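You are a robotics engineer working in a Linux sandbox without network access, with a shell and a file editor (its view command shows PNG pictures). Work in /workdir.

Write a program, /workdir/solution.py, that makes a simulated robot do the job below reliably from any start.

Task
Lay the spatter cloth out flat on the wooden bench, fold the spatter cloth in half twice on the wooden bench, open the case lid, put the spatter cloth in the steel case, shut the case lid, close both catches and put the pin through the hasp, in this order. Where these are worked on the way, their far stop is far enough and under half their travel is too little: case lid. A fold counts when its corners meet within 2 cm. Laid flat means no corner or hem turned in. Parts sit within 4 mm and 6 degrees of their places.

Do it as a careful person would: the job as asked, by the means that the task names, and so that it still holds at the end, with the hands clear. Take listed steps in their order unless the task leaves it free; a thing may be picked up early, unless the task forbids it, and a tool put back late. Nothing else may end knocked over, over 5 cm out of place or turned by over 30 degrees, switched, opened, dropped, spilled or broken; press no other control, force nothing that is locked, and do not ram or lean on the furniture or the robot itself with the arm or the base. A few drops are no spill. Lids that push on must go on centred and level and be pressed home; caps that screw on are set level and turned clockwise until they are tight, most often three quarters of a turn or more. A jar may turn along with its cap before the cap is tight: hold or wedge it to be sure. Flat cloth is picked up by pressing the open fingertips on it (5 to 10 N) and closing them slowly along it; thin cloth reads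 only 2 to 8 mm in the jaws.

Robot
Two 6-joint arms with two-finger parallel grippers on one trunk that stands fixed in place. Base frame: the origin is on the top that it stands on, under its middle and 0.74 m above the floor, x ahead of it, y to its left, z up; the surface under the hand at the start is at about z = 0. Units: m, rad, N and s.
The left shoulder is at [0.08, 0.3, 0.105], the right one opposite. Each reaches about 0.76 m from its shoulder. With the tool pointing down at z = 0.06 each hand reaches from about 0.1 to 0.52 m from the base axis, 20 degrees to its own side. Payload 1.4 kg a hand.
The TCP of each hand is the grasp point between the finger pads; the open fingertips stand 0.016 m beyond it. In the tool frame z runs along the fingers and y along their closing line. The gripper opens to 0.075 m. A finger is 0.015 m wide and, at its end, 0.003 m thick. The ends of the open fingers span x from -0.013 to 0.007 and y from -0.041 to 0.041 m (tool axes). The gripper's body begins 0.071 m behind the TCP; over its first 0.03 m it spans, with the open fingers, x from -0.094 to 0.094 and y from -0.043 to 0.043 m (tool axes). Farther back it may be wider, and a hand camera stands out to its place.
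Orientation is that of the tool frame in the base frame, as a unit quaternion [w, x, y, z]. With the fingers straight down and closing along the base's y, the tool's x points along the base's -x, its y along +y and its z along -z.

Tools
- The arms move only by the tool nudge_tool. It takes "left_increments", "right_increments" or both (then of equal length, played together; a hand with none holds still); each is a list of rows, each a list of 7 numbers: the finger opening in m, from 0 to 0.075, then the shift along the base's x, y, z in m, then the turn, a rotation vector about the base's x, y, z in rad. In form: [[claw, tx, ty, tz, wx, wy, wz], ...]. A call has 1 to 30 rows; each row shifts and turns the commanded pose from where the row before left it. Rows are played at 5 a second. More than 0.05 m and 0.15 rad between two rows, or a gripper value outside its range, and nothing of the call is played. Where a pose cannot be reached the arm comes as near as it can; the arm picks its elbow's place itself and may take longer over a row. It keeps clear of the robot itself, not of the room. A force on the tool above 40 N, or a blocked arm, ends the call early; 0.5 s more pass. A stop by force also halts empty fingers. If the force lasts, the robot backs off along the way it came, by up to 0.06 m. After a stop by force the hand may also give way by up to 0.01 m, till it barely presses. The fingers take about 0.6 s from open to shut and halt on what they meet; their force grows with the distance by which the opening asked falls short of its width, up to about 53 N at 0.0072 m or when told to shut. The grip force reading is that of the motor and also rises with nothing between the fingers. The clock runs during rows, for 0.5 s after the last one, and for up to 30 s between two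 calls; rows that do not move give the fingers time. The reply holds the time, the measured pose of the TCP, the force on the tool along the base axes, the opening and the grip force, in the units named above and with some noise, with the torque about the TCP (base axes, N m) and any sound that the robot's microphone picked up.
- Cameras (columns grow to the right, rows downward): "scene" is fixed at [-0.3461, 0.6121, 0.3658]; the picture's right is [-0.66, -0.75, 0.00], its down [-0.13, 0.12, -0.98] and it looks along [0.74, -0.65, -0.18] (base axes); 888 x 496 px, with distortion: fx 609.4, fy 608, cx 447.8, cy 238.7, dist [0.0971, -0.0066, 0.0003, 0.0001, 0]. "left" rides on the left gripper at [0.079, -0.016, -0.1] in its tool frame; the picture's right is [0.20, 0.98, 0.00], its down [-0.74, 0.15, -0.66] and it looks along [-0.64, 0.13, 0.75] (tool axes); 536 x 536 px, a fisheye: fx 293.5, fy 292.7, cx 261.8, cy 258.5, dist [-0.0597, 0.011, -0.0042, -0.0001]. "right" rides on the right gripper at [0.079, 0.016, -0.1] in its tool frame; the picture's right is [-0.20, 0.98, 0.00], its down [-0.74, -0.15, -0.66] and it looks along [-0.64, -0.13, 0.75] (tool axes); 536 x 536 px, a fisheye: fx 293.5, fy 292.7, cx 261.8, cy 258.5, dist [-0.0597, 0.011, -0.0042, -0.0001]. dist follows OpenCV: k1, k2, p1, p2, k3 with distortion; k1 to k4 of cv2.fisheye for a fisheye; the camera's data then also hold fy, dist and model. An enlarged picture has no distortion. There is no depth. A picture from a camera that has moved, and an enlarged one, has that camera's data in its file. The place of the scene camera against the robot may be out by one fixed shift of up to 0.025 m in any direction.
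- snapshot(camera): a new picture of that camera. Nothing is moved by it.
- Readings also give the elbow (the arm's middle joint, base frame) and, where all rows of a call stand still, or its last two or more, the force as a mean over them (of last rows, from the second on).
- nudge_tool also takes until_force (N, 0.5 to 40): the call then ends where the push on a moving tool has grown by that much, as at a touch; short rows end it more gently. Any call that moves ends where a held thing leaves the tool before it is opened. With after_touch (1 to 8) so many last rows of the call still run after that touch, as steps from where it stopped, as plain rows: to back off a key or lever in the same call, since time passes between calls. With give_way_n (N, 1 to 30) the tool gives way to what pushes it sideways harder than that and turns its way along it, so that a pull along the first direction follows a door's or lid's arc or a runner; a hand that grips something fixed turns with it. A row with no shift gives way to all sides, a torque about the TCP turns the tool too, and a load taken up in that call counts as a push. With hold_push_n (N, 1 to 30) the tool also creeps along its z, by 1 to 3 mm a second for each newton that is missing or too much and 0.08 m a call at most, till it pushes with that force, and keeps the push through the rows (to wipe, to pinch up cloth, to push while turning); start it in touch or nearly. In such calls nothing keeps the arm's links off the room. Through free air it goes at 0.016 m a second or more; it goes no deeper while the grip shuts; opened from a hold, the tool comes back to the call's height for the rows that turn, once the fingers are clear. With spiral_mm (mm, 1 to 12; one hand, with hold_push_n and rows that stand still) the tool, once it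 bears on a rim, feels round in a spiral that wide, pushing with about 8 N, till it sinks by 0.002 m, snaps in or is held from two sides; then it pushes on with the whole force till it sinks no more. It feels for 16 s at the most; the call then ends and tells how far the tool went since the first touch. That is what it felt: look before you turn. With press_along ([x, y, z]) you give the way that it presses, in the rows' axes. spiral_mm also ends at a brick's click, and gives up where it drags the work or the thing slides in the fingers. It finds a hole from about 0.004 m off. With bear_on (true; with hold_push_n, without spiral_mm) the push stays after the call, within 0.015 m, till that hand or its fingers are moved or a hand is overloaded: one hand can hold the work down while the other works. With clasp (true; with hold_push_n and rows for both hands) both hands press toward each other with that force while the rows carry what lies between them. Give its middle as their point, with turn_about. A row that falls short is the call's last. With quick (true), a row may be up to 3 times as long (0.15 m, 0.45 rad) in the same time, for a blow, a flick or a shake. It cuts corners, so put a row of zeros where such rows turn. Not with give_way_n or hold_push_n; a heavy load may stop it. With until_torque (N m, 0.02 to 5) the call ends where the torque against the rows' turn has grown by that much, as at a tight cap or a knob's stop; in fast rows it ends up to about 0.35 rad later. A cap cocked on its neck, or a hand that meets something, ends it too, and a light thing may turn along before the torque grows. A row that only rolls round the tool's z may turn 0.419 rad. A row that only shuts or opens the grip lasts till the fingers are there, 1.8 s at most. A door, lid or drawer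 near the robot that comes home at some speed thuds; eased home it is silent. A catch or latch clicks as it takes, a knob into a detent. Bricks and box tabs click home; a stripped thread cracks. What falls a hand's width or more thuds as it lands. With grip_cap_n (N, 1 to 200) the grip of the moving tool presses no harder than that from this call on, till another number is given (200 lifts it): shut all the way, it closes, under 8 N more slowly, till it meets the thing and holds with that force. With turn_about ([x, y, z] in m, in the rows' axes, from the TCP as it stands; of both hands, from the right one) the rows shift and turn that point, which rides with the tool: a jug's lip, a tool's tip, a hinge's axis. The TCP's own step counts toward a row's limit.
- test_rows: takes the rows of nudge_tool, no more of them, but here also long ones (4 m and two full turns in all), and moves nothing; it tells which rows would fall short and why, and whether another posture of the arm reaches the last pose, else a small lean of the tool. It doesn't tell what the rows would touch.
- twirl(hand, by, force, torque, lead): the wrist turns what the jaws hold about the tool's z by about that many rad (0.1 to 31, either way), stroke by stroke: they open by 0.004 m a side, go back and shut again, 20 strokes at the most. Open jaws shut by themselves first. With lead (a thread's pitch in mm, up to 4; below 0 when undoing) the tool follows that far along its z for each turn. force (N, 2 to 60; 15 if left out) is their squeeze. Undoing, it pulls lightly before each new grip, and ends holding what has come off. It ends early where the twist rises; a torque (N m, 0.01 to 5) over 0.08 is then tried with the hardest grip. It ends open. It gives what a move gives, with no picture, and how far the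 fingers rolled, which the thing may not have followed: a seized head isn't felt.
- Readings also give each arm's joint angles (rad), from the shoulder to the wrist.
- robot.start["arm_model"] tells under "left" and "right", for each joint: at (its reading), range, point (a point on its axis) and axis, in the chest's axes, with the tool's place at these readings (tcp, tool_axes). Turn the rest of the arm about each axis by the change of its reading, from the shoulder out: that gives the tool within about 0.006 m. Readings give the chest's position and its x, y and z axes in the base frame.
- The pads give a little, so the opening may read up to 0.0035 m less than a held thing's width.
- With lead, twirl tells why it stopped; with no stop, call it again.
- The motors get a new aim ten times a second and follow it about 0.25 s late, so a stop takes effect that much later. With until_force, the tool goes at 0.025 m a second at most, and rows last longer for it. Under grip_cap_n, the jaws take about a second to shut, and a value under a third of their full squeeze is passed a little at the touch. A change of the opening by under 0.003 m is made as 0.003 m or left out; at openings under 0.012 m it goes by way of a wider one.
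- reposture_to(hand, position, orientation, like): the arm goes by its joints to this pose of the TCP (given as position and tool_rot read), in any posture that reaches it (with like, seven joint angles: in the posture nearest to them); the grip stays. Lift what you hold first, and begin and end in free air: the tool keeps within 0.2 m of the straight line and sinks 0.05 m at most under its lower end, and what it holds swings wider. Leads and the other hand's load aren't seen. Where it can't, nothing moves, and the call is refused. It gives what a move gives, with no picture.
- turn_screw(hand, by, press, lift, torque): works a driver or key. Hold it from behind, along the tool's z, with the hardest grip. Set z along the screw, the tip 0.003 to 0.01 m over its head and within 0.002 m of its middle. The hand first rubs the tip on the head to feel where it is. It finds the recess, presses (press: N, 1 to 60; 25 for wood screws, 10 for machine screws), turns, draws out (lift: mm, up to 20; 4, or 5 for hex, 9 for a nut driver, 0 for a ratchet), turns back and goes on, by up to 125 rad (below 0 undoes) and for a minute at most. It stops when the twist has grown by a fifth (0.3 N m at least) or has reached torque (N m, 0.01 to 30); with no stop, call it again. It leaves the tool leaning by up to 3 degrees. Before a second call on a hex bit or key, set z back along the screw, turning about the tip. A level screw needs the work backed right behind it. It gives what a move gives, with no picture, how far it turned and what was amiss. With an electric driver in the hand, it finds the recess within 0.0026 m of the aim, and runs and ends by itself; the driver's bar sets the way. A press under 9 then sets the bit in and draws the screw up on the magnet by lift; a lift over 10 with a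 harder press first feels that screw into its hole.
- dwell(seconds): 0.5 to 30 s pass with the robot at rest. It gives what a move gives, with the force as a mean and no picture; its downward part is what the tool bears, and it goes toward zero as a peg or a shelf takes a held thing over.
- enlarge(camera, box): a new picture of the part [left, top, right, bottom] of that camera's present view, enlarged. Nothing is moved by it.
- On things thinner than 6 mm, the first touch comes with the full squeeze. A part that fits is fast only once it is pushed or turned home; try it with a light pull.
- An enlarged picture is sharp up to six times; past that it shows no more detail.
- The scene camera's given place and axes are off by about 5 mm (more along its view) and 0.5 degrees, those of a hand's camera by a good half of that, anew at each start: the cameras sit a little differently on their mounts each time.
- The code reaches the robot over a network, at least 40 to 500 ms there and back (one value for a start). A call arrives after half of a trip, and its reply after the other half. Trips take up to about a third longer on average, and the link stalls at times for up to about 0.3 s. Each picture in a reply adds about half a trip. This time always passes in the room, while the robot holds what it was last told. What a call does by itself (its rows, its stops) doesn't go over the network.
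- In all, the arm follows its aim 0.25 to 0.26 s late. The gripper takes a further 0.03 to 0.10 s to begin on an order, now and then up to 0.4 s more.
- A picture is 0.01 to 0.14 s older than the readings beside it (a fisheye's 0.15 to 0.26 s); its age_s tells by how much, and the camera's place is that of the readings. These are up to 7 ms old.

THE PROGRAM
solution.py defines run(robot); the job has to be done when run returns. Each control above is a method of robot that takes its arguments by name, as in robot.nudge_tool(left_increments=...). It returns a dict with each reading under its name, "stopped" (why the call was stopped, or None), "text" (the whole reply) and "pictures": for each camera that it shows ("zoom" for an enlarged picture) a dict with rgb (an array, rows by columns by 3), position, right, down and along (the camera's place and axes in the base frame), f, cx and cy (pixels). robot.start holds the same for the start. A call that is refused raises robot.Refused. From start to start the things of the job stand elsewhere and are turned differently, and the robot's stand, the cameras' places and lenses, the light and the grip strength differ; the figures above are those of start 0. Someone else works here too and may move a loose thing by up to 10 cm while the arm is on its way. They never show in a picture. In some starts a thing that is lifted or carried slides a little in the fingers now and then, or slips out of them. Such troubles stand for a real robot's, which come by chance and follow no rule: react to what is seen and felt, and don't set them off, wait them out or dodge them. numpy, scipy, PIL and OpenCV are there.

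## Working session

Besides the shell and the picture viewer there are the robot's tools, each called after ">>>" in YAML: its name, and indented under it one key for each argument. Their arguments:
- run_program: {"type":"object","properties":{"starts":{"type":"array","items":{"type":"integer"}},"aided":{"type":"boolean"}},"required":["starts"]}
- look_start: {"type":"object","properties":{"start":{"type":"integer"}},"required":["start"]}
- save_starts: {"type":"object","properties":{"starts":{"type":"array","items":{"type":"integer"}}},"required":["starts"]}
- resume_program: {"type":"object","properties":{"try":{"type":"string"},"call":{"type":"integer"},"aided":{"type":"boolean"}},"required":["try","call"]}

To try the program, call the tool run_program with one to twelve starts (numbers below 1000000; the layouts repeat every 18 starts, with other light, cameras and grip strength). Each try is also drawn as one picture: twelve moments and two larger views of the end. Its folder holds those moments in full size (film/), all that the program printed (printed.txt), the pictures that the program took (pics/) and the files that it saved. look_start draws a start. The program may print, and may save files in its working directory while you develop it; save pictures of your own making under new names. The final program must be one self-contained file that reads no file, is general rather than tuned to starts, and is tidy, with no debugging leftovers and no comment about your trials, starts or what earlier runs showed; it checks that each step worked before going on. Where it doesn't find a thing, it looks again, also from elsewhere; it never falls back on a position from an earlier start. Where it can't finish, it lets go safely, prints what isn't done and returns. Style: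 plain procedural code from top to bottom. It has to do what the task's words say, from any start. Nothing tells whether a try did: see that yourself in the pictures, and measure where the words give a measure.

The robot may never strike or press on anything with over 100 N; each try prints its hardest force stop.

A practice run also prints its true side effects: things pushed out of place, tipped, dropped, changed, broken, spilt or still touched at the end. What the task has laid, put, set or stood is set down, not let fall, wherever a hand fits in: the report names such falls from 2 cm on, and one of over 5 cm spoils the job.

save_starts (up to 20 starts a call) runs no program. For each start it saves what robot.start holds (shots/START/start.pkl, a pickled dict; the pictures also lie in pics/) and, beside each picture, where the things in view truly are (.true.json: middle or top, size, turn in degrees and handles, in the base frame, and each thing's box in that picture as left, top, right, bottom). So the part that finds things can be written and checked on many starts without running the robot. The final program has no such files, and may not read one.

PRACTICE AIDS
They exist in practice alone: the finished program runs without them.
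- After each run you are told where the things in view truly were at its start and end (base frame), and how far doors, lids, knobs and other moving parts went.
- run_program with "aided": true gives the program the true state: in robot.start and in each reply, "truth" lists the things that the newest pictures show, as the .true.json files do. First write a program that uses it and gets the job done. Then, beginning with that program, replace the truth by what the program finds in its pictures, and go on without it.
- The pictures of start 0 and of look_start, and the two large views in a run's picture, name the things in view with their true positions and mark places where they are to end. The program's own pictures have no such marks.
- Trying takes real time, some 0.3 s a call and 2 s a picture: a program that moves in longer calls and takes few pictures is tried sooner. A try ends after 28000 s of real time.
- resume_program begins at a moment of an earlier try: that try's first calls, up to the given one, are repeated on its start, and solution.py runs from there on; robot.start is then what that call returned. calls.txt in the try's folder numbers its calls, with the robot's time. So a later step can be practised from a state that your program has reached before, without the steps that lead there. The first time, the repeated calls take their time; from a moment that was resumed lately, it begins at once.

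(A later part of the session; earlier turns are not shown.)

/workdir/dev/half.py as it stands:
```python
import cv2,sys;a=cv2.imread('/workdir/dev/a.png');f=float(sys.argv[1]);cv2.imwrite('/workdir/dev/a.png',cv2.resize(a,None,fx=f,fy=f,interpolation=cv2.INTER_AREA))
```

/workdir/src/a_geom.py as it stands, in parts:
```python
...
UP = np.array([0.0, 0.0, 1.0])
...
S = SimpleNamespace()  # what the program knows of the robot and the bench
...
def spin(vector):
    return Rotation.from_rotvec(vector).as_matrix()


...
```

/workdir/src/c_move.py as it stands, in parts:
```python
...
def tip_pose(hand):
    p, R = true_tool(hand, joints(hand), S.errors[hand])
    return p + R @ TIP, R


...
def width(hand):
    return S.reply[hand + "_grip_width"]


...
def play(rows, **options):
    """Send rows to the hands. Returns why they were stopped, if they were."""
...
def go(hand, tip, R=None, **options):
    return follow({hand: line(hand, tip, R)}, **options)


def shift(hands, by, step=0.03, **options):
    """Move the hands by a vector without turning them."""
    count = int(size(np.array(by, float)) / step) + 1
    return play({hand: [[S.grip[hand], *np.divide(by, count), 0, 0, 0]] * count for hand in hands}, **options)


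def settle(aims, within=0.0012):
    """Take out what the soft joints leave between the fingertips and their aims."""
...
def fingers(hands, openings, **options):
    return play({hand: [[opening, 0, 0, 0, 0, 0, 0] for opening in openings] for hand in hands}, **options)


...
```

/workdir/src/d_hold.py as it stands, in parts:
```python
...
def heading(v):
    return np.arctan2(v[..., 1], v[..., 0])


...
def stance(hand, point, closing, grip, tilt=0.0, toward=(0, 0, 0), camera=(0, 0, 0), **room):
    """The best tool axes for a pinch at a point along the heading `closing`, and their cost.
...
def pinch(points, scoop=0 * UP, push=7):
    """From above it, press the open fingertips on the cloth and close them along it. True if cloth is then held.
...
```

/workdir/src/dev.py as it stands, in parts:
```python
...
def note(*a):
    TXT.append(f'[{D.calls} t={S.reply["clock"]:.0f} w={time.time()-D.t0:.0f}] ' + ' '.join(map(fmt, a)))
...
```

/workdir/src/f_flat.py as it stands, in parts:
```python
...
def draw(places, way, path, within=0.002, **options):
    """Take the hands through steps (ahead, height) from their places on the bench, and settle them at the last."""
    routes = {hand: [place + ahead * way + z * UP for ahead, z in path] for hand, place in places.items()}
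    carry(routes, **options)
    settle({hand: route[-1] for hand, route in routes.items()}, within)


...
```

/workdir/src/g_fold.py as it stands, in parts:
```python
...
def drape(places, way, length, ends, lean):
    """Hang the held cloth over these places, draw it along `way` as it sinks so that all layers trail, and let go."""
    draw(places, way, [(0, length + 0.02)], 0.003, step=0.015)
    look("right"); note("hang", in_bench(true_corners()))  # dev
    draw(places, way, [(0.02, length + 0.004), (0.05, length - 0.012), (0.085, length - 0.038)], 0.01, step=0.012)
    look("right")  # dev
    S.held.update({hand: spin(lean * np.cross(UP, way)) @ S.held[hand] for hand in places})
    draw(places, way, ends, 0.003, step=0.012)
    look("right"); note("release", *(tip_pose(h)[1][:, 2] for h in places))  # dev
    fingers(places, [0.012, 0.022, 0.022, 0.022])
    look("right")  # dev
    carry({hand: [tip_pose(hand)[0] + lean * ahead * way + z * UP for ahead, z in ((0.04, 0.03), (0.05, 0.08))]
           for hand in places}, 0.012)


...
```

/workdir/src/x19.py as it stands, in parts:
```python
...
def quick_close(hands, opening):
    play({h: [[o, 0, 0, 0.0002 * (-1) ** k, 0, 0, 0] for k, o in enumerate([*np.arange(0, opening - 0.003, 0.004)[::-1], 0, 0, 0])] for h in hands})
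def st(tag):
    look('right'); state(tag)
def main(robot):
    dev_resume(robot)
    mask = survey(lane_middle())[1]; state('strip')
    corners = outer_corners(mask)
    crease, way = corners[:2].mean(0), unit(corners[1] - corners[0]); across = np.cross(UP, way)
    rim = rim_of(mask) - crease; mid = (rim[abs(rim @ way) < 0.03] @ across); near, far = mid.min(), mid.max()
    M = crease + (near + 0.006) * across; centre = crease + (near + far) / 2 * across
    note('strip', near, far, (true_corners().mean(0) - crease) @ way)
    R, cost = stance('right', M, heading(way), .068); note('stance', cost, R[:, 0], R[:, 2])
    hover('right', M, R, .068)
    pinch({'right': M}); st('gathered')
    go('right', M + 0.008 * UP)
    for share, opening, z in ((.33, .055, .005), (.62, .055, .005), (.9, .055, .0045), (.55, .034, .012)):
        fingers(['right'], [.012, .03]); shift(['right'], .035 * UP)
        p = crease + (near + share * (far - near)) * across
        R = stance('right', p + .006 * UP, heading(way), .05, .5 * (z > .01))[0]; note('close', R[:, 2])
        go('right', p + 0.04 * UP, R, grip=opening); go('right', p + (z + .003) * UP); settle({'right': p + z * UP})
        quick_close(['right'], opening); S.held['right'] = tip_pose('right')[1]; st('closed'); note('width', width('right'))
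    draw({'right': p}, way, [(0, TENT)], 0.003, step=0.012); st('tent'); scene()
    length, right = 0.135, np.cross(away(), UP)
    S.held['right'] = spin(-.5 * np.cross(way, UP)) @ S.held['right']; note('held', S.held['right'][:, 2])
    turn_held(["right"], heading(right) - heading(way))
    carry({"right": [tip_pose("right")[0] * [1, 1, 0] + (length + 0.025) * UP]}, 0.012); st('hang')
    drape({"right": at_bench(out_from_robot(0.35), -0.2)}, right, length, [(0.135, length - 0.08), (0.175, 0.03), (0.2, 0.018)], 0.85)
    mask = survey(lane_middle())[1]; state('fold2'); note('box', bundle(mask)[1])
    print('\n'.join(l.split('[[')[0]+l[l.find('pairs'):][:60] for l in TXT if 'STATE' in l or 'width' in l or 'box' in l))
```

```bash
cd /workdir; awk '/STATE tent/{f=1} f' runs/039_start10/log.txt | grep -E "view|release|carry r.*room" | sed -E 's/\[[0-9]+ t=([0-9]+) w=[0-9]+\] +/\1 /' | cut -c1-165 | head -14; FROM=8 N=21 NOT=scene python3 dev/v28.py 7 st,main,drape 39:10 >/dev/null; python3 dev/half.py .85
```

```text
388 view 13 None _run_code/run/main [[-0.059,-0.213,0.001],[-0.058,-0.211,0.003],[-0.057,-0.454,0.005],[-0.059,-0.452,0.003]] 0.39 0.035
388 carry right room 0.137 clear 0.08635 jump 0.1238 z [0.14,0.0,-0.99] y [-0.01,1.0,0.0]
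391 view 14 right run/main/st [[-0.059,-0.213,0.001],[-0.058,-0.211,0.003],[-0.057,-0.454,0.005],[-0.059,-0.452,0.003]] 0.39 0.035
391 carry right room 0.136 clear 0.08772 jump 0.07248 z [0.1,0.16,-0.98] y [0.0,0.99,0.16]
395 view 15 right run/main/drape [[-0.059,-0.213,0.001],[-0.058,-0.211,0.003],[-0.057,-0.454,0.005],[-0.059,-0.452,0.003]] 0.39 0.035
395 carry right room 0.143 clear 0.1056 jump 0.02708 z [0.01,-0.03,-1.0] y [-0.02,1.0,-0.03]
398 view 16 right run/main/drape [[-0.059,-0.213,0.001],[-0.058,-0.211,0.003],[-0.057,-0.454,0.005],[-0.059,-0.452,0.003]] 0.39 0.035
398 carry right room 0.213 clear 0.01859 jump 0.06173 z [0.03,0.72,-0.69] y [0.02,0.69,0.72]
402 view 17 right run/main/drape [[-0.059,-0.213,0.001],[-0.058,-0.211,0.003],[-0.057,-0.454,0.005],[-0.059,-0.452,0.003]] 0.39 0.035
402 release [0.083,0.7093,-0.7]
404 view 18 right run/main/drape [[-0.059,-0.213,0.001],[-0.058,-0.211,0.003],[-0.057,-0.454,0.005],[-0.059,-0.452,0.003]] 0.39 0.035
404 carry right room 0.1381 clear 0.01812 jump 0.04887 z [0.14,0.65,-0.75] y [0.03,0.75,0.66]
414 view 19 right main/survey/look_over [[-0.059,-0.213,0.001],[-0.058,-0.211,0.003],[-0.057,-0.454,0.005],[-0.059,-0.452,0.003]] 0.39 0.035
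417 view 20 right main/survey/look_over [[-0.059,-0.213,0.001],[-0.058,-0.211,0.003],[-0.057,-0.454,0.005],[-0.059,-0.452,0.003]] 0.39 0.035
```

View /workdir/dev/a.png

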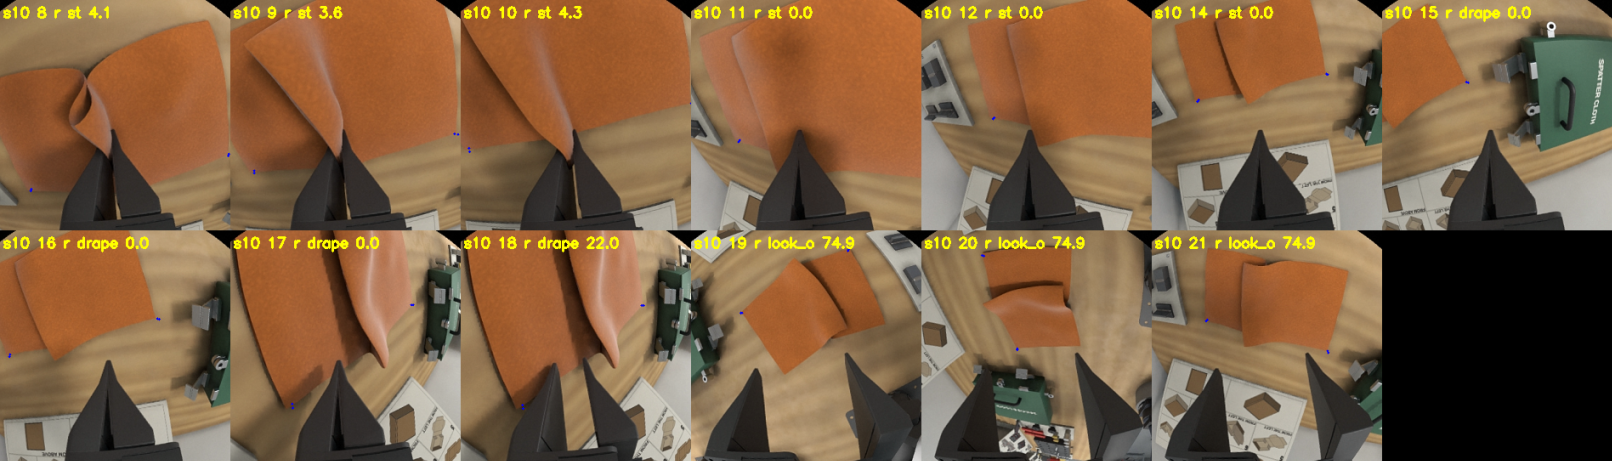

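```bash
cd /workdir; python3 - <<'E'
s=open('src/x19.py').read()
a=s.index("    for share, opening"); b=s.index("    draw({'right': p}")
s=s[:a]+'''    PHI = .7
    for share, opening, z in ((.33, .045, .006), (.62, .045, .006), (.9, .045, .0055), (.55, .045, .007)):
        fingers(['right'], [.012, .03]); shift(['right'], .035 * UP)
        p = crease + (near + share * (far - near)) * across
        R = stance('right', p + .006 * UP, heading(way), .05)[0]
        go('right', p + 0.04 * UP, R, grip=opening); go('right', p + (z + .004) * UP); settle({'right': p + z * UP})
        if share == .55:
            play({'right': [[o, 0, 0, .0008, 0, 0, 0] for o in (.036, .028, .02, .013, .013)]}); st('guided')
            go('right', p + .012 * UP - .004 * way, spin(PHI * np.cross(way, UP)) @ R); settle({'right': p + .011 * UP - .004 * way}, .002); opening = .012; st('tilted')
        quick_close(['right'], opening); S.held['right'] = tip_pose('right')[1]; st('closed'); note('width', width('right'), tip_pose('right')[0][2])
    S.held['right'] = spin(-PHI * np.cross(way, UP)) @ S.held['right']
'''+s[b:]
s=s.replace("    S.held['right'] = spin(-.5 * np.cross(way, UP)) @ S.held['right']; note('held', S.held['right'][:, 2])\n","")
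s=s.replace("0.018)], 0.85)","0.018)], 0.75)")
open('src/x19.py','w').write(s)
E
python3 dev/mk.py x19 33
```

```text
(no output)
```

>>> resume_program:
  try: "033_start10"
  call: 154
  aided: true

```text
start 10: the program ran to its end; ended at 427 s after 88 calls; force stops 0; side effects: none; picture: runs/040_start10/film.png
truly, at the start (base frame, m): spatter cloth middle [0.332, -0.211, 0.019], its own corners [[0.383, -0.148, 0.001], [0.397, -0.301, 0.001], [0.374, -0.216, 0.053], [0.266, -0.121, 0.001]], 27% lying open; wooden bench top [0.345, 0.2, 0.0], turned 90.0 degrees; case lid middle [0.42, 0.088, 0.054], turned to -0.0 degrees (shut 0.0, open 102.0); steel case top [0.42, 0.095, 0.004], turned 0.0 degrees; clamp nut middle [0.395, 0.332, 0.022], turned -90.0 degrees; bracket rib middle [0.485, 0.34, 0.041], turned -90.0 degrees; clamp nut middle [0.32, 0.332, 0.022], turned -90.0 degrees; clamp strap middle [0.425, 0.39, 0.025], turned -90.0 degrees; heel pin middle [0.31, 0.39, 0.025], turned -90.0 degrees; stop pin middle [0.25, 0.334, 0.035], turned -90.0 degrees; clamp strap middle [0.425, 0.446, 0.025], turned -90.0 degrees; stop pin middle [0.25, 0.39, 0.035], turned -90.0 degrees; heel pin middle [0.31, 0.446, 0.025], turned -90.0 degrees; tee weld sample middle [0.345, -0.465, 0.022], turned -90.0 degrees; butt weld sample middle [0.26, -0.439, 0.018], turned -90.0 degrees; stop pin middle [0.25, 0.446, 0.035], turned -90.0 degrees
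truly, at the end (base frame, m): spatter cloth middle [0.338, -0.234, 0.005], its own corners [[0.404, -0.156, 0.002], [0.403, -0.159, 0.006], [0.414, -0.169, 0.001], [0.4, -0.156, 0.001]], 28% lying open; wooden bench top [0.345, 0.2, 0.0], turned 90.0 degrees; case lid middle [0.42, 0.088, 0.054], turned to -0.0 degrees (shut 0.0, open 102.0); locking pin middle [0.121, 0.057, 0.008], turned 117.0 degrees; stop pin middle [0.25, 0.334, 0.035], turned -90.0 degrees; stop pin middle [0.25, 0.39, 0.035], turned -90.0 degrees; clamp nut middle [0.32, 0.332, 0.022], turned -90.0 degrees; heel pin middle [0.31, 0.39, 0.025], turned -90.0 degrees; stop pin middle [0.25, 0.446, 0.035], turned -90.0 degrees; heel pin middle [0.31, 0.446, 0.025], turned -90.0 degrees; clamp nut middle [0.395, 0.332, 0.022], turned -90.0 degrees; near case catch middle [0.35, -0.053, 0.03], turned to 50.0 degrees (shut 0.0, open 50.0); clamp strap middle [0.425, 0.39, 0.025], turned -90.0 degrees; butt weld sample middle [0.26, -0.439, 0.018], turned -90.0 degrees; clamp strap middle [0.425, 0.446, 0.025], turned -90.0 degrees; bracket rib middle [0.485, 0.34, 0.041], turned -90.0 degrees
truly, parts that move: case lid turns from 0 (shut) to 102 (open) degrees: -0 at the start, -0 to -0 on the way, -0 at the end; near case catch turns from 0 (shut) to 50 (open) degrees: 50 at the start, 50 to 50 on the way, 50 at the end; far case catch turns from 0 (shut) to 50 (open) degrees: 50 at the start, 50 to 50 on the way, 50 at the end
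[14 t=306 w=46] STATE strip 0.52 0.014 pairs mm [4.0,5.0,304.0,305.0,307.0,302.0]
[24 t=323 w=102] STATE gathered 0.47 0.035 pairs mm [3.0,3.0,289.0,289.0,291.0,287.0]
[35 t=336 w=132] STATE closed 0.46 0.034 pairs mm [3.0,3.0,287.0,287.0,289.0,285.0]
[35 t=336 w=132] width 0.0041 0.0064466
[43 t=347 w=160] STATE closed 0.45 0.039 pairs mm [2.0,3.0,274.0,276.0,276.0,274.0]
[43 t=347 w=160] width 0.0034 0.0027311
[50 t=371 w=236] STATE closed 0.45 0.037 pairs mm [2.0,3.0,269.0,271.0,271.0,269.0]
[50 t=371 w=236] width 0.0046 0.0033166
[60 t=382 w=271] STATE guided 0.45 0.036 pairs mm [4.0,3.0,272.0,277.0,274.0,275.0]
[64 t=386 w=287] STATE tilted 0.45 0.038 pairs mm [4.0,3.0,272.0,277.0,274.0,275.0]
[66 t=388 w=300] STATE closed 0.45 0.033 pairs mm [5.0,3.0,270.0,276.0,272.0,274.0]
[66 t=388 w=300] width 0.0031 0.0095733
[68 t=391 w=312] STATE tent 0.37 0.084 pairs mm [2.0,3.0,211.0,215.0,213.0,213.0]
[71 t=394 w=327] STATE hang 0.08 0.174 pairs mm [9.0,12.0,25.0,40.0,33.0,31.0]
[88 t=426 w=408] STATE fold2 0.28 0.026 pairs mm [5.0,19.0,4.0,16.0,16.0,7.0]
[88 t=426 w=408] box [0.1586,0.1572]]
```

```bash
cd /workdir; awk '/STATE tent/{f=1} f' runs/040_start10/log.txt | grep -E "view|release" | sed -E 's/\[[0-9]+ t=([0-9]+) w=[0-9]+\] +/\1 /' | cut -c1-165 | head -7; FROM=8 N=22 NOT=scene python3 dev/v28.py 7 st,main,drape 40:10 >/dev/null; python3 dev/half.py .85
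```

```text
391 view 15 None _run_code/run/main [[-0.036,-0.23,0.001],[-0.037,-0.228,0.002],[-0.043,-0.443,0.004],[-0.045,-0.441,0.002]] 0.37 0.084
394 view 16 right run/main/st [[-0.023,-0.327,0.019],[-0.027,-0.32,0.023],[-0.023,-0.36,0.024],[-0.028,-0.351,0.018]] 0.08 0.174
397 view 17 right run/main/drape [[-0.004,-0.19,0.015],[-0.007,-0.182,0.02],[-0.004,-0.221,0.018],[-0.011,-0.213,0.013]] 0.08 0.169
400 view 18 right run/main/drape [[-0.002,-0.216,0.002],[-0.003,-0.21,0.003],[0.002,-0.234,0.001],[-0.007,-0.217,0.001]] 0.16 0.115
404 view 19 right run/main/drape [[-0.016,-0.252,0.003],[-0.017,-0.254,0.006],[-0.006,-0.264,0.001],[-0.02,-0.251,0.001]] 0.27 0.027
404 release [0.0037,0.6427,-0.7661]
406 view 20 right run/main/drape [[-0.016,-0.251,0.002],[-0.017,-0.254,0.006],[-0.006,-0.264,0.001],[-0.02,-0.251,0.001]] 0.28 0.026
```

View /workdir/dev/a.png

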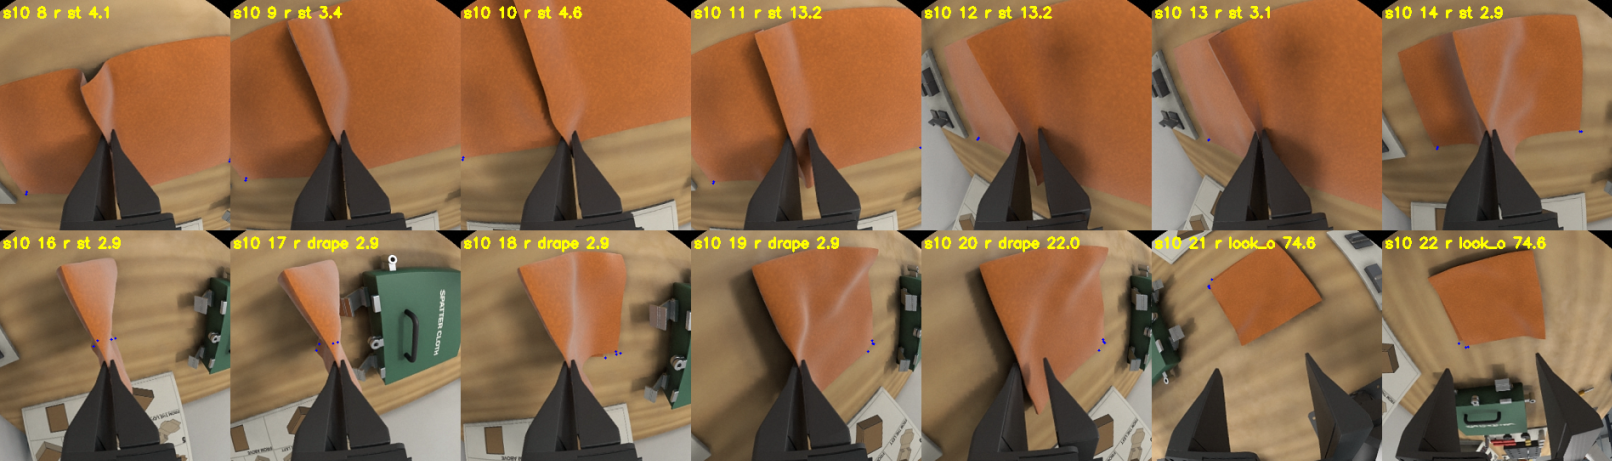

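```bash
cd /workdir
python3 - <<'E'
s=open('src/x19.py').read()
s=s.replace("PHI = .7","PHI = 0").replace("if share == .55:","if PHI:")
s=s.replace("[(0.135, length - 0.08), (0.175, 0.03), (0.2, 0.018)], 0.75)","[(0.125, length - 0.03), (0.165, length - 0.035), (0.205, length - 0.06), (0.235, 0.045), (0.245, 0.016)], 0.6)")
open('src/x19.py','w').write(s)
s=open('src/g_fold.py').read()
s=s.replace("(0.085, length - 0.038)]","(0.085, length - 0.025)]")
open('src/g_fold.py','w').write(s)
E
python3 dev/mk.py x19 33
```

```text
(no output)
```

>>> resume_program:
  try: "033_start10"
  call: 154
  aided: true

```text
start 10: the program ran to its end; ended at 424 s after 88 calls; force stops 0; side effects: none; picture: runs/041_start10/film.png
truly, at the start (base frame, m): spatter cloth middle [0.332, -0.211, 0.019], its own corners [[0.383, -0.148, 0.001], [0.397, -0.301, 0.001], [0.374, -0.216, 0.053], [0.266, -0.121, 0.001]], 27% lying open; wooden bench top [0.345, 0.2, 0.0], turned 90.0 degrees; case lid middle [0.42, 0.088, 0.054], turned to -0.0 degrees (shut 0.0, open 102.0); steel case top [0.42, 0.095, 0.004], turned 0.0 degrees; clamp nut middle [0.395, 0.332, 0.022], turned -90.0 degrees; bracket rib middle [0.485, 0.34, 0.041], turned -90.0 degrees; clamp nut middle [0.32, 0.332, 0.022], turned -90.0 degrees; clamp strap middle [0.425, 0.39, 0.025], turned -90.0 degrees; heel pin middle [0.31, 0.39, 0.025], turned -90.0 degrees; stop pin middle [0.25, 0.334, 0.035], turned -90.0 degrees; clamp strap middle [0.425, 0.446, 0.025], turned -90.0 degrees; stop pin middle [0.25, 0.39, 0.035], turned -90.0 degrees; heel pin middle [0.31, 0.446, 0.025], turned -90.0 degrees; tee weld sample middle [0.345, -0.465, 0.022], turned -90.0 degrees; butt weld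 sample middle [0.26, -0.439, 0.018], turned -90.0 degrees; stop pin middle [0.25, 0.446, 0.035], turned -90.0 degrees
truly, at the end (base frame, m): spatter cloth middle [0.345, -0.29, 0.006], its own corners [[0.416, -0.215, 0.002], [0.413, -0.214, 0.005], [0.422, -0.229, 0.001], [0.412, -0.217, 0.001]], 27% lying open; wooden bench top [0.345, 0.2, 0.0], turned 90.0 degrees; case lid middle [0.42, 0.088, 0.054], turned to -0.0 degrees (shut 0.0, open 102.0); locking pin middle [0.121, 0.057, 0.008], turned 117.0 degrees; stop pin middle [0.25, 0.334, 0.035], turned -90.0 degrees; stop pin middle [0.25, 0.39, 0.035], turned -90.0 degrees; clamp nut middle [0.32, 0.332, 0.022], turned -90.0 degrees; butt weld sample middle [0.26, -0.439, 0.018], turned -90.0 degrees; heel pin middle [0.31, 0.39, 0.025], turned -90.0 degrees; tee weld sample middle [0.345, -0.465, 0.022], turned -90.0 degrees; stop pin middle [0.25, 0.446, 0.035], turned -90.0 degrees; heel pin middle [0.31, 0.446, 0.025], turned -90.0 degrees; clamp nut middle [0.395, 0.332, 0.022], turned -90.0 degrees; lap weld sample middle [0.26, -0.502, 0.018], turned -90.0 degrees; clamp strap middle [0.425, 0.39, 0.025], turned -90.0 degrees; corner weld sample middle [0.345, -0.545, 0.022], turned -90.0 degrees
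truly, parts that move: case lid turns from 0 (shut) to 102 (open) degrees: -0 at the start, -0 to -0 on the way, -0 at the end; near case catch turns from 0 (shut) to 50 (open) degrees: 50 at the start, 50 to 50 on the way, 50 at the end; far case catch turns from 0 (shut) to 50 (open) degrees: 50 at the start, 50 to 50 on the way, 50 at the end
[14 t=306 w=41] STATE strip 0.52 0.014 pairs mm [4.0,5.0,304.0,305.0,307.0,302.0]
[27 t=326 w=101] STATE gathered 0.47 0.036 pairs mm [3.0,3.0,290.0,290.0,292.0,288.0]
[38 t=345 w=155] STATE closed 0.46 0.034 pairs mm [4.0,2.0,288.0,286.0,289.0,285.0]
[38 t=345 w=155] width 0.0032 0.0044755
[45 t=359 w=196] STATE closed 0.45 0.037 pairs mm [3.0,3.0,275.0,274.0,276.0,273.0]
[45 t=359 w=196] width 0.0034 0.0030166
[55 t=372 w=235] STATE closed 0.45 0.04 pairs mm [2.0,3.0,269.0,271.0,271.0,269.0]
[55 t=372 w=235] width 0.0041 0.0037888
[62 t=382 w=265] STATE closed 0.45 0.037 pairs mm [2.0,3.0,271.0,273.0,273.0,271.0]
[62 t=382 w=265] width 0.0036 0.0049855
[66 t=386 w=284] STATE tent 0.33 0.092 pairs mm [2.0,3.0,202.0,204.0,204.0,202.0]
[69 t=389 w=299] STATE hang 0.09 0.179 pairs mm [5.0,15.0,24.0,38.0,37.0,25.0]
[88 t=424 w=388] STATE fold2 0.27 0.025 pairs mm [4.0,16.0,5.0,18.0,15.0,5.0]
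[88 t=424 w=388] box [0.162,0.157]]
```

```bash
cd /workdir; awk '/STATE tent/{f=1} f' runs/041_start10/log.txt | grep -E "view|release" | sed -E 's/\[[0-9]+ t=([0-9]+) w=[0-9]+\] +/\1 /' | cut -c1-165 | head -7
```

```text
386 view 13 None _run_code/run/main [[-0.036,-0.23,0.001],[-0.035,-0.23,0.003],[-0.037,-0.434,0.003],[-0.039,-0.432,0.001]] 0.33 0.092
389 view 14 right run/main/st [[-0.019,-0.316,0.025],[-0.023,-0.315,0.027],[-0.02,-0.353,0.03],[-0.023,-0.34,0.023]] 0.09 0.179
393 view 15 right run/main/drape [[0.002,-0.193,0.019],[-0.002,-0.188,0.022],[-0.001,-0.226,0.024],[-0.006,-0.215,0.018]] 0.08 0.175
396 view 16 right run/main/drape [[-0.001,-0.22,0.01],[-0.005,-0.213,0.008],[0.005,-0.244,0.001],[-0.012,-0.237,0.001]] 0.15 0.133
401 view 17 right run/main/drape [[-0.004,-0.31,0.002],[-0.007,-0.309,0.005],[0.002,-0.324,0.001],[-0.008,-0.312,0.001]] 0.26 0.031
401 release [0.0019,0.4937,-0.8696]
403 view 18 right run/main/drape [[-0.004,-0.31,0.002],[-0.007,-0.309,0.005],[0.002,-0.324,0.001],[-0.008,-0.312,0.001]] 0.27 0.025
```

```bash
cd /workdir
python3 - <<'E'
import re,glob,numpy as np
for d in sorted(glob.glob('/workdir/runs/033_*')):
    M={}
    for l in open(d+'/log.txt'):
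        m=re.search(r'raise_middle/pinch(/bear_down)? ([lr]) (\d+) tip (\S+) F (\S+) M (\S+) w (\S+)',l)
        if m: M[m[2],bool(m[1])]=(eval(m[4]),eval(m[5]),eval(m[6]),m[7])
        if 'ridge1' in l: r=l.split('ridge1')[1].split()
        if 'TENT 2' in l:
            dd=eval(l.split()[6]); 
            print(d[-8:].split('t')[-1].ljust(3), ' | '.join(f"{h} d {dd[i][0]:5.0f} My {M[h,True][2][1]:5.2f} Fz {M[h,True][1][2]:4.1f} z {1000*M[h,True][0][2]:4.1f} dx {1000*(M[h,False][0][0]-M[h,True][0][0]):4.1f} Fx {M[h,False][1][0]:4.1f} {eval(r[2+2*k])[1]:5.2f}" for h,i,k in (('l',1,0),('r',0,1))))
E
```

```text
0   l d    12 My  0.07 Fz  6.3 z -0.3 dx  0.8 Fx  2.0 -0.20 | r d     6 My  0.06 Fz  6.6 z  1.7 dx  1.8 Fx  0.9 -0.15
10  l d     7 My  0.11 Fz  5.2 z  1.6 dx  0.3 Fx -0.4 -0.25 | r d     7 My -0.22 Fz  7.9 z  0.5 dx  0.9 Fx -0.3 -0.15
108 l d   -17 My -0.08 Fz  6.1 z  2.2 dx  3.8 Fx  0.1 -0.15 | r d   -22 My  0.07 Fz  7.5 z  3.4 dx  1.0 Fx -1.6 -0.05
108 l d   -26 My -0.12 Fz  5.9 z  2.4 dx  2.5 Fx -0.4 -0.15 | r d   -30 My -0.03 Fz  8.1 z  3.5 dx  2.8 Fx -0.8 -0.05
112 l d    -3 My  0.14 Fz  6.7 z  3.3 dx -1.5 Fx -0.6 -0.25 | r d    -2 My  0.24 Fz  7.8 z  5.0 dx -1.0 Fx -2.1 -0.05
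115 l d   -48 My  0.04 Fz  3.4 z -0.1 dx  6.1 Fx  1.2 -0.34 | r d     7 My -0.10 Fz  8.1 z -1.2 dx -0.1 Fx -1.1 -0.10
115 l d   -34 My -0.08 Fz  5.5 z  0.1 dx  6.1 Fx -0.5 -0.34 | r d     3 My  0.15 Fz  6.3 z -0.6 dx  0.0 Fx -1.5 -0.10
115 l d   -24 My  0.10 Fz  5.5 z -0.8 dx  5.9 Fx -0.1 -0.34 | r d     5 My  0.21 Fz  7.6 z -1.4 dx -3.5 Fx  0.2 -0.05
118 l d    -1 My  0.05 Fz  7.5 z  1.7 dx -0.6 Fx -0.1 -0.25 | r d     7 My  0.10 Fz  7.6 z  2.7 dx -1.0 Fx -0.9 -0.05
4   l d     6 My -0.11 Fz  6.3 z  0.9 dx  2.1 Fx -0.4 -0.25 | r d    10 My  0.04 Fz  7.0 z -0.2 dx -0.8 Fx -2.5 -0.05
7   l d   -25 My -0.05 Fz  4.9 z  0.3 dx  3.0 Fx -0.4 -0.34 | r d    -2 My  0.23 Fz  7.7 z  1.7 dx  1.9 Fx -0.4 -0.05
7   l d   -38 My -0.11 Fz  5.4 z  0.8 dx  6.9 Fx  0.3 -0.34 | r d     6 My  0.18 Fz  6.7 z  1.1 dx  0.1 Fx -1.0 -0.05
```

```bash
cd /workdir; wc -l src/*.py; cat src/g_fold.py
```

```text
   169 src/a_geom.py
   117 src/b_calib.py
   359 src/c_move.py
   164 src/d_hold.py
    85 src/dev.py
   232 src/e_see.py
   323 src/f_flat.py
   226 src/g_fold.py
   350 src/h_case.py
    92 src/x17.py
    37 src/x18.py
    37 src/x19.py
    25 src/z_main.py
  2216 total


# ---------------------------------------------------------------- folding

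# A fold is pinched up as a ridge along the middle line. Hung from it and drawn along, both halves come down as one.
GATHER = 0.055  # the opening from which a ridge is pinched up
TENT = 0.07  # at this height of the ridge the cloth is taut, and its ends still lie on the bench
P = dict(out=1.0, zip=1, upright=0)  # dev


def drape(places, way, length, ends, lean):
    """Hang the held cloth over these places, draw it along `way` as it sinks so that all layers trail, and let go."""
    draw(places, way, [(0, length + 0.02)], 0.003, step=0.015)
    look("right"); note("hang", in_bench(true_corners()))  # dev
    draw(places, way, [(0.02, length + 0.004), (0.05, length - 0.012), (0.085, length - 0.025)], 0.01, step=0.012)
    look("right")  # dev
    S.held.update({hand: spin(lean * np.cross(UP, way)) @ S.held[hand] for hand in places})
    draw(places, way, ends, 0.003, step=0.012)
    look("right"); note("release", *(tip_pose(h)[1][:, 2] for h in places))  # dev
    fingers(places, [0.012, 0.022, 0.022, 0.022])
    look("right")  # dev
    carry({hand: [tip_pose(hand)[0] + lean * ahead * way + z * UP for ahead, z in ((0.04, 0.03), (0.05, 0.08))]
           for hand in places}, 0.012)


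def drop_ridge(hands, way):
    """Lay a ridge down to one side and let go of it."""
    carry({hand: [tip_pose(hand)[0] * [1, 1, 0] + ahead * way + z * UP for ahead, z in ((0.03, 0.055), (0.05, 0.02))]
           for hand in hands}, 0.012)
    let_go(hands, 0.04)


def tent_miss(hands, way):
    """How far apart the corners would come down if the cloth were folded along the ridge that is held."""
    return 0


def raise_middle(mask):
    """Pinch up a ridge across the flat cloth, a hand at each end of it. Returns the way across it, or None."""
    corners = outer_corners(mask)
    ends = {"left": corners[[0, 3]].mean(0), "right": corners[[1, 2]].mean(0)}
    way = into_cloth(ends)
    inward = {hand: SIDE[hand] * np.cross(way, UP) for hand in SIDE}
    points = {hand: ends[hand] + 0.016 * inward[hand] + 0.002 * way for hand in SIDE}
    x, y, _ = in_bench(points["right"])
    if x < TRAY_X + 0.04:
        points["right"] += max(TRAY_Y + 0.02 - y, 0) * inward["right"]
    axes, cost = stances(points, dict.fromkeys(SIDE, heading(way)), GATHER, 0, P["out"])
    note("ridge1", cost, *(x for h in SIDE for x in (axes[h][:, 0], axes[h][:, 2])))  # dev
    for hand in ("right", "left"):
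        points[hand] += 0.012 * inward[hand] * (axes[hand][:, 0] @ inward[hand] > 0)
        hover(hand, points[hand], axes[hand], GATHER)
    if not pinch(points):
        let_go(SIDE)
        return None
    draw({hand: points[hand] - 0.0015 * inward[hand] for hand in SIDE}, way, [(0, TENT)], 0.003, step=0.012)
    return way


def fold_first(mask):
    """Fold the flat cloth into a strip that lies across the lane, its crease toward the robot. True if it was laid."""
    way = raise_middle(mask)
    if way is None:
        return False
    if tent_miss(SIDE, way) > 0.014:
        drop_ridge(SIDE, way)
        return False
    length, span = (CLOTH - GATHER) / 2 + 0.006, size(between_hands())
    carry({hand: [tip_pose(hand)[0] * [1, 1, 0] + (length + 0.025) * UP] for hand in SIDE}, 0.015)
    turn_held(SIDE, S.bench[2] - heading(way))
    places = abreast(min(out_from_robot(0.445), 0.105), LANE, 0, span)
    drape(places, -away(), length, [(0.135, length - 0.08), (0.175, 0.03), (0.19, 0.016)], 0.6)
    return True


def close_on(point, R, opening, z):
    """Come down over a ridge and close the right hand on it, clear of what lies flat."""
    go("right", point + 0.04 * UP, R, grip=opening)
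    go("right", point + (z + 0.003) * UP)
    settle({"right": point + z * UP})
    look("right")  # dev
    fingers(["right"], [*np.arange(0, opening - 0.003, 0.005)[::-1], 0, 0])
    S.held["right"] = tip_pose("right")[1]
    look("right"); note("closed", width("right"))  # dev


def raise_strip_middle(mask):
    """Pinch up a ridge at the strip's open side, where both layers come, and work along it toward the crease."""
    corners = outer_corners(mask)
    crease, way = corners[:2].mean(0), unit(corners[1] - corners[0])
    across = np.cross(UP, way)
    rim = rim_of(mask) - crease
    breadth = (rim[abs(rim @ way) < 0.01] @ across).max()
    points = [crease + 0.004 * way + share * breadth * across for share in (0.95, 0.77, 0.6, 0.44, 0.28)]
    note("strip", size(corners[1] - corners[0]), breadth, (true_corners().mean(0) - crease) @ way)  # dev
    hover("right", points[0], stance("right", points[0], heading(way), OPEN)[0], OPEN)
    if not pinch({"right": points[0]}):
        let_go(["right"])
        return None
    go("right", points[0] + 0.008 * UP)
    for point in points[2::2] if not P["zip"] else ():  # dev
        fingers(["right"], [.012, .025, .04, .04]); shift(["right"], .035 * UP)  # dev
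        close_on(point, stance("right", point + .006 * UP, heading(way), .045, toward=-.48 * across)[0], .045, .0075)  # dev
    for point in points[1:]:
        if not P["zip"]: break  # dev
        R = stance("right", point + 0.006 * UP, heading(way), 0.03, toward=-0.48 * across)[0]
        fingers(["right"], [0.012, 0.028])
        go("right", point + 0.0085 * UP, R, step=0.012)
        settle({"right": point + 0.0075 * UP}, 0.0015)
        look("right")  # dev
        fingers(["right"], [0.02, 0.012, 0.006, 0, 0])
        S.held["right"] = tip_pose("right")[1]
        look("right"); note("closed", width("right"), R[:, 2])  # dev
    draw({"right": points[-1]}, way, [(0, TENT)], 0.003, step=0.012)
    return way


def pull_straight():
    """Draw the two ends of the strip's crease apart."""
    corners = outer_corners(survey(lane_middle())[1])
    state("dropped")  # dev
    way = unit(corners[1] - corners[0])
    slack = max(CLOTH - size(corners[1] - corners[0]), 0) / 2 + 0.004
    starts = {hand: corner + 0.02 * (np.cross(UP, way) + SIDE[hand] * way) for hand, corner in zip(SIDE, corners)}
    drag({hand: (start, start - SIDE[hand] * slack * way) for hand, start in starts.items()})


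def fold_second(mask):
    """Fold the strip into a packet, its new crease to the right. True if it was laid."""
    way = raise_strip_middle(mask)
    if way is None or not holds("right") or tent_miss(["right"], way) > 0.016:
        if way is not None:
            drop_ridge(["right"], way)
        pull_straight()
        return False
    length, right = 0.135, np.cross(away(), UP)
    carry({"right": [tip_pose("right")[0] * [1, 1, 0] + (length + 0.025) * UP]}, 0.012)
    turn_held(["right"], heading(right) - heading(way))
    drape({"right": at_bench(out_from_robot(0.315), -0.22)}, right, length,
          [(0.135, length - 0.08), (0.175, 0.03), (0.245, 0.008 if P["upright"] else 0.016)], 0 if P["upright"] else 0.6)
    S.crease = tip_pose("right")[0] * [1, 1, 0]  # dev
    return True


def is_folded(mask, length):
    """True if an outline is that of the cloth folded evenly to half its breadth and to this length."""
    sides = bundle(mask)[1]
    note("folded?", sides, mask.sum() * CELL ** 2 / sides.prod())  # dev
    even = mask.sum() * CELL ** 2 > 0.87 * sides.prod()
    return even and abs(sides[0] - length - 0.003) < 0.022 and abs(sides[1] - CLOTH / 2 - 0.005) < 0.02


def fold_twice():
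    """Lay the cloth flat and fold it twice, anew from where it is not as it should be."""
    for _ in range(8):
        if not fold_first(lay_flat()[1]):
            continue
        mask = survey(lane_middle())[1]
        state("fold1")  # dev
        for _ in range(4):
            if not is_folded(mask, CLOTH):
                break
            laid = fold_second(mask)
            mask = survey(lane_middle())[1]
            state("fold2" if laid else "fold1")  # dev
        if is_folded(mask, CLOTH / 2):
            return
    raise Failed("the folds are not even")


# ---------------------------------------------------------------- putting the cloth in the case

def take_edge(edge, way, bite, tilt, rise=0.0):
    """Pinch all layers at a point of an edge with the right hand. True if cloth is then held."""
    point = edge * [1, 1, 0] + (bite - GAP) / 2 * way + rise * UP
    R, cost = stance("right", point, heading(way), bite + GAP, tilt)
    note("take_edge", cost, R[:, 2])  # dev
    if cost > 6:
        return False
    hover("right", point, R, bite + GAP)
    if is_bare(look("right"), edge + 0.02 * way):
        return False
    if not pinch({"right": point}):
        let_go(["right"])
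    return holds("right") and S.grip["right"] == 0


def lay_in_case(length, aside):
    """Carry the packet, held by its crease, over the open case and lay it on the floor from the hinge on."""
    way, places = level(S.case[2] - np.pi / 2), {"right": at_case(aside, 0.092, 0.004)}
    carry({"right": [tip_pose("right")[0] * [1, 1, 0] + (length + 0.09) * UP]}, step=0.015)
    draw(places, way, [(0.15, length + 0.09), (0.05, length + 0.08), (0.005, length + 0.045)], 0.01, step=0.015)
    scene()  # dev
    drape(places, way, length, [(0.122, length - 0.08), (0.145, 0.032), (0.155, 0.018)], 0.35)


def lies_in_case():
    """True if views from above show cloth on the case's floor and none on or over its walls."""
    x, y = np.meshgrid(*[np.arange(-0.14, 0.14, 0.002)] * 2)
    ring, views = np.maximum(abs(x), abs(y)), []
    for _ in range(2):
        views.append(look_over("right", square(at_case(0, 0, 0.004), 0.2), views, 0.3))
    orange = np.min([sample(view, (orangeness(view) > 0.5) | (unhidden(view) == 0), at_case(x, y, 0.05)) for view in views], 0)
    seen = np.max([sample(view, unhidden(view), at_case(x, y, 0.05)) for view in views], 0)
    inside, over = ((orange * seen)[where].sum() * 0.002 ** 2 for where in (ring < 0.1, ring > 0.107))
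    state("stowed"); note("in case", inside, over)  # dev
    return inside > 0.008 and over < 0.0001


def stow():
    for tilt in (0.14, 0.1, 0.18, 0.14):
        box, sides = bundle(survey(lane_middle())[1])
        state("packet")  # dev
        crease, way = (box[1] + box[2]) / 2, unit(box[0] - box[1])
        if P["upright"]:  # dev
            P["upright"] = 0; p = S.crease; R = stance("right", p, heading(way), .04)[0]; hover("right", p, R, .04); close_on(p, R, .04, .004); note("light", in_bench(p - crease + at_bench(0, 0)))  # dev
            if holds("right"):  # dev
                turn_held(["right"], S.case[2] + np.pi / 2 - heading(way)); lay_in_case(.138, (p - crease) @ away())  # dev
                if lies_in_case(): return  # dev
            let_go(["right"]); continue  # dev
        if take_edge(crease, way, 0.045, tilt, 0.003):
            turn_held(["right"], S.case[2] + np.pi / 2 - heading(way))
            lay_in_case(0.125, 0)
            if lies_in_case():
                return
    raise Failed("the cloth is not in the case")
```

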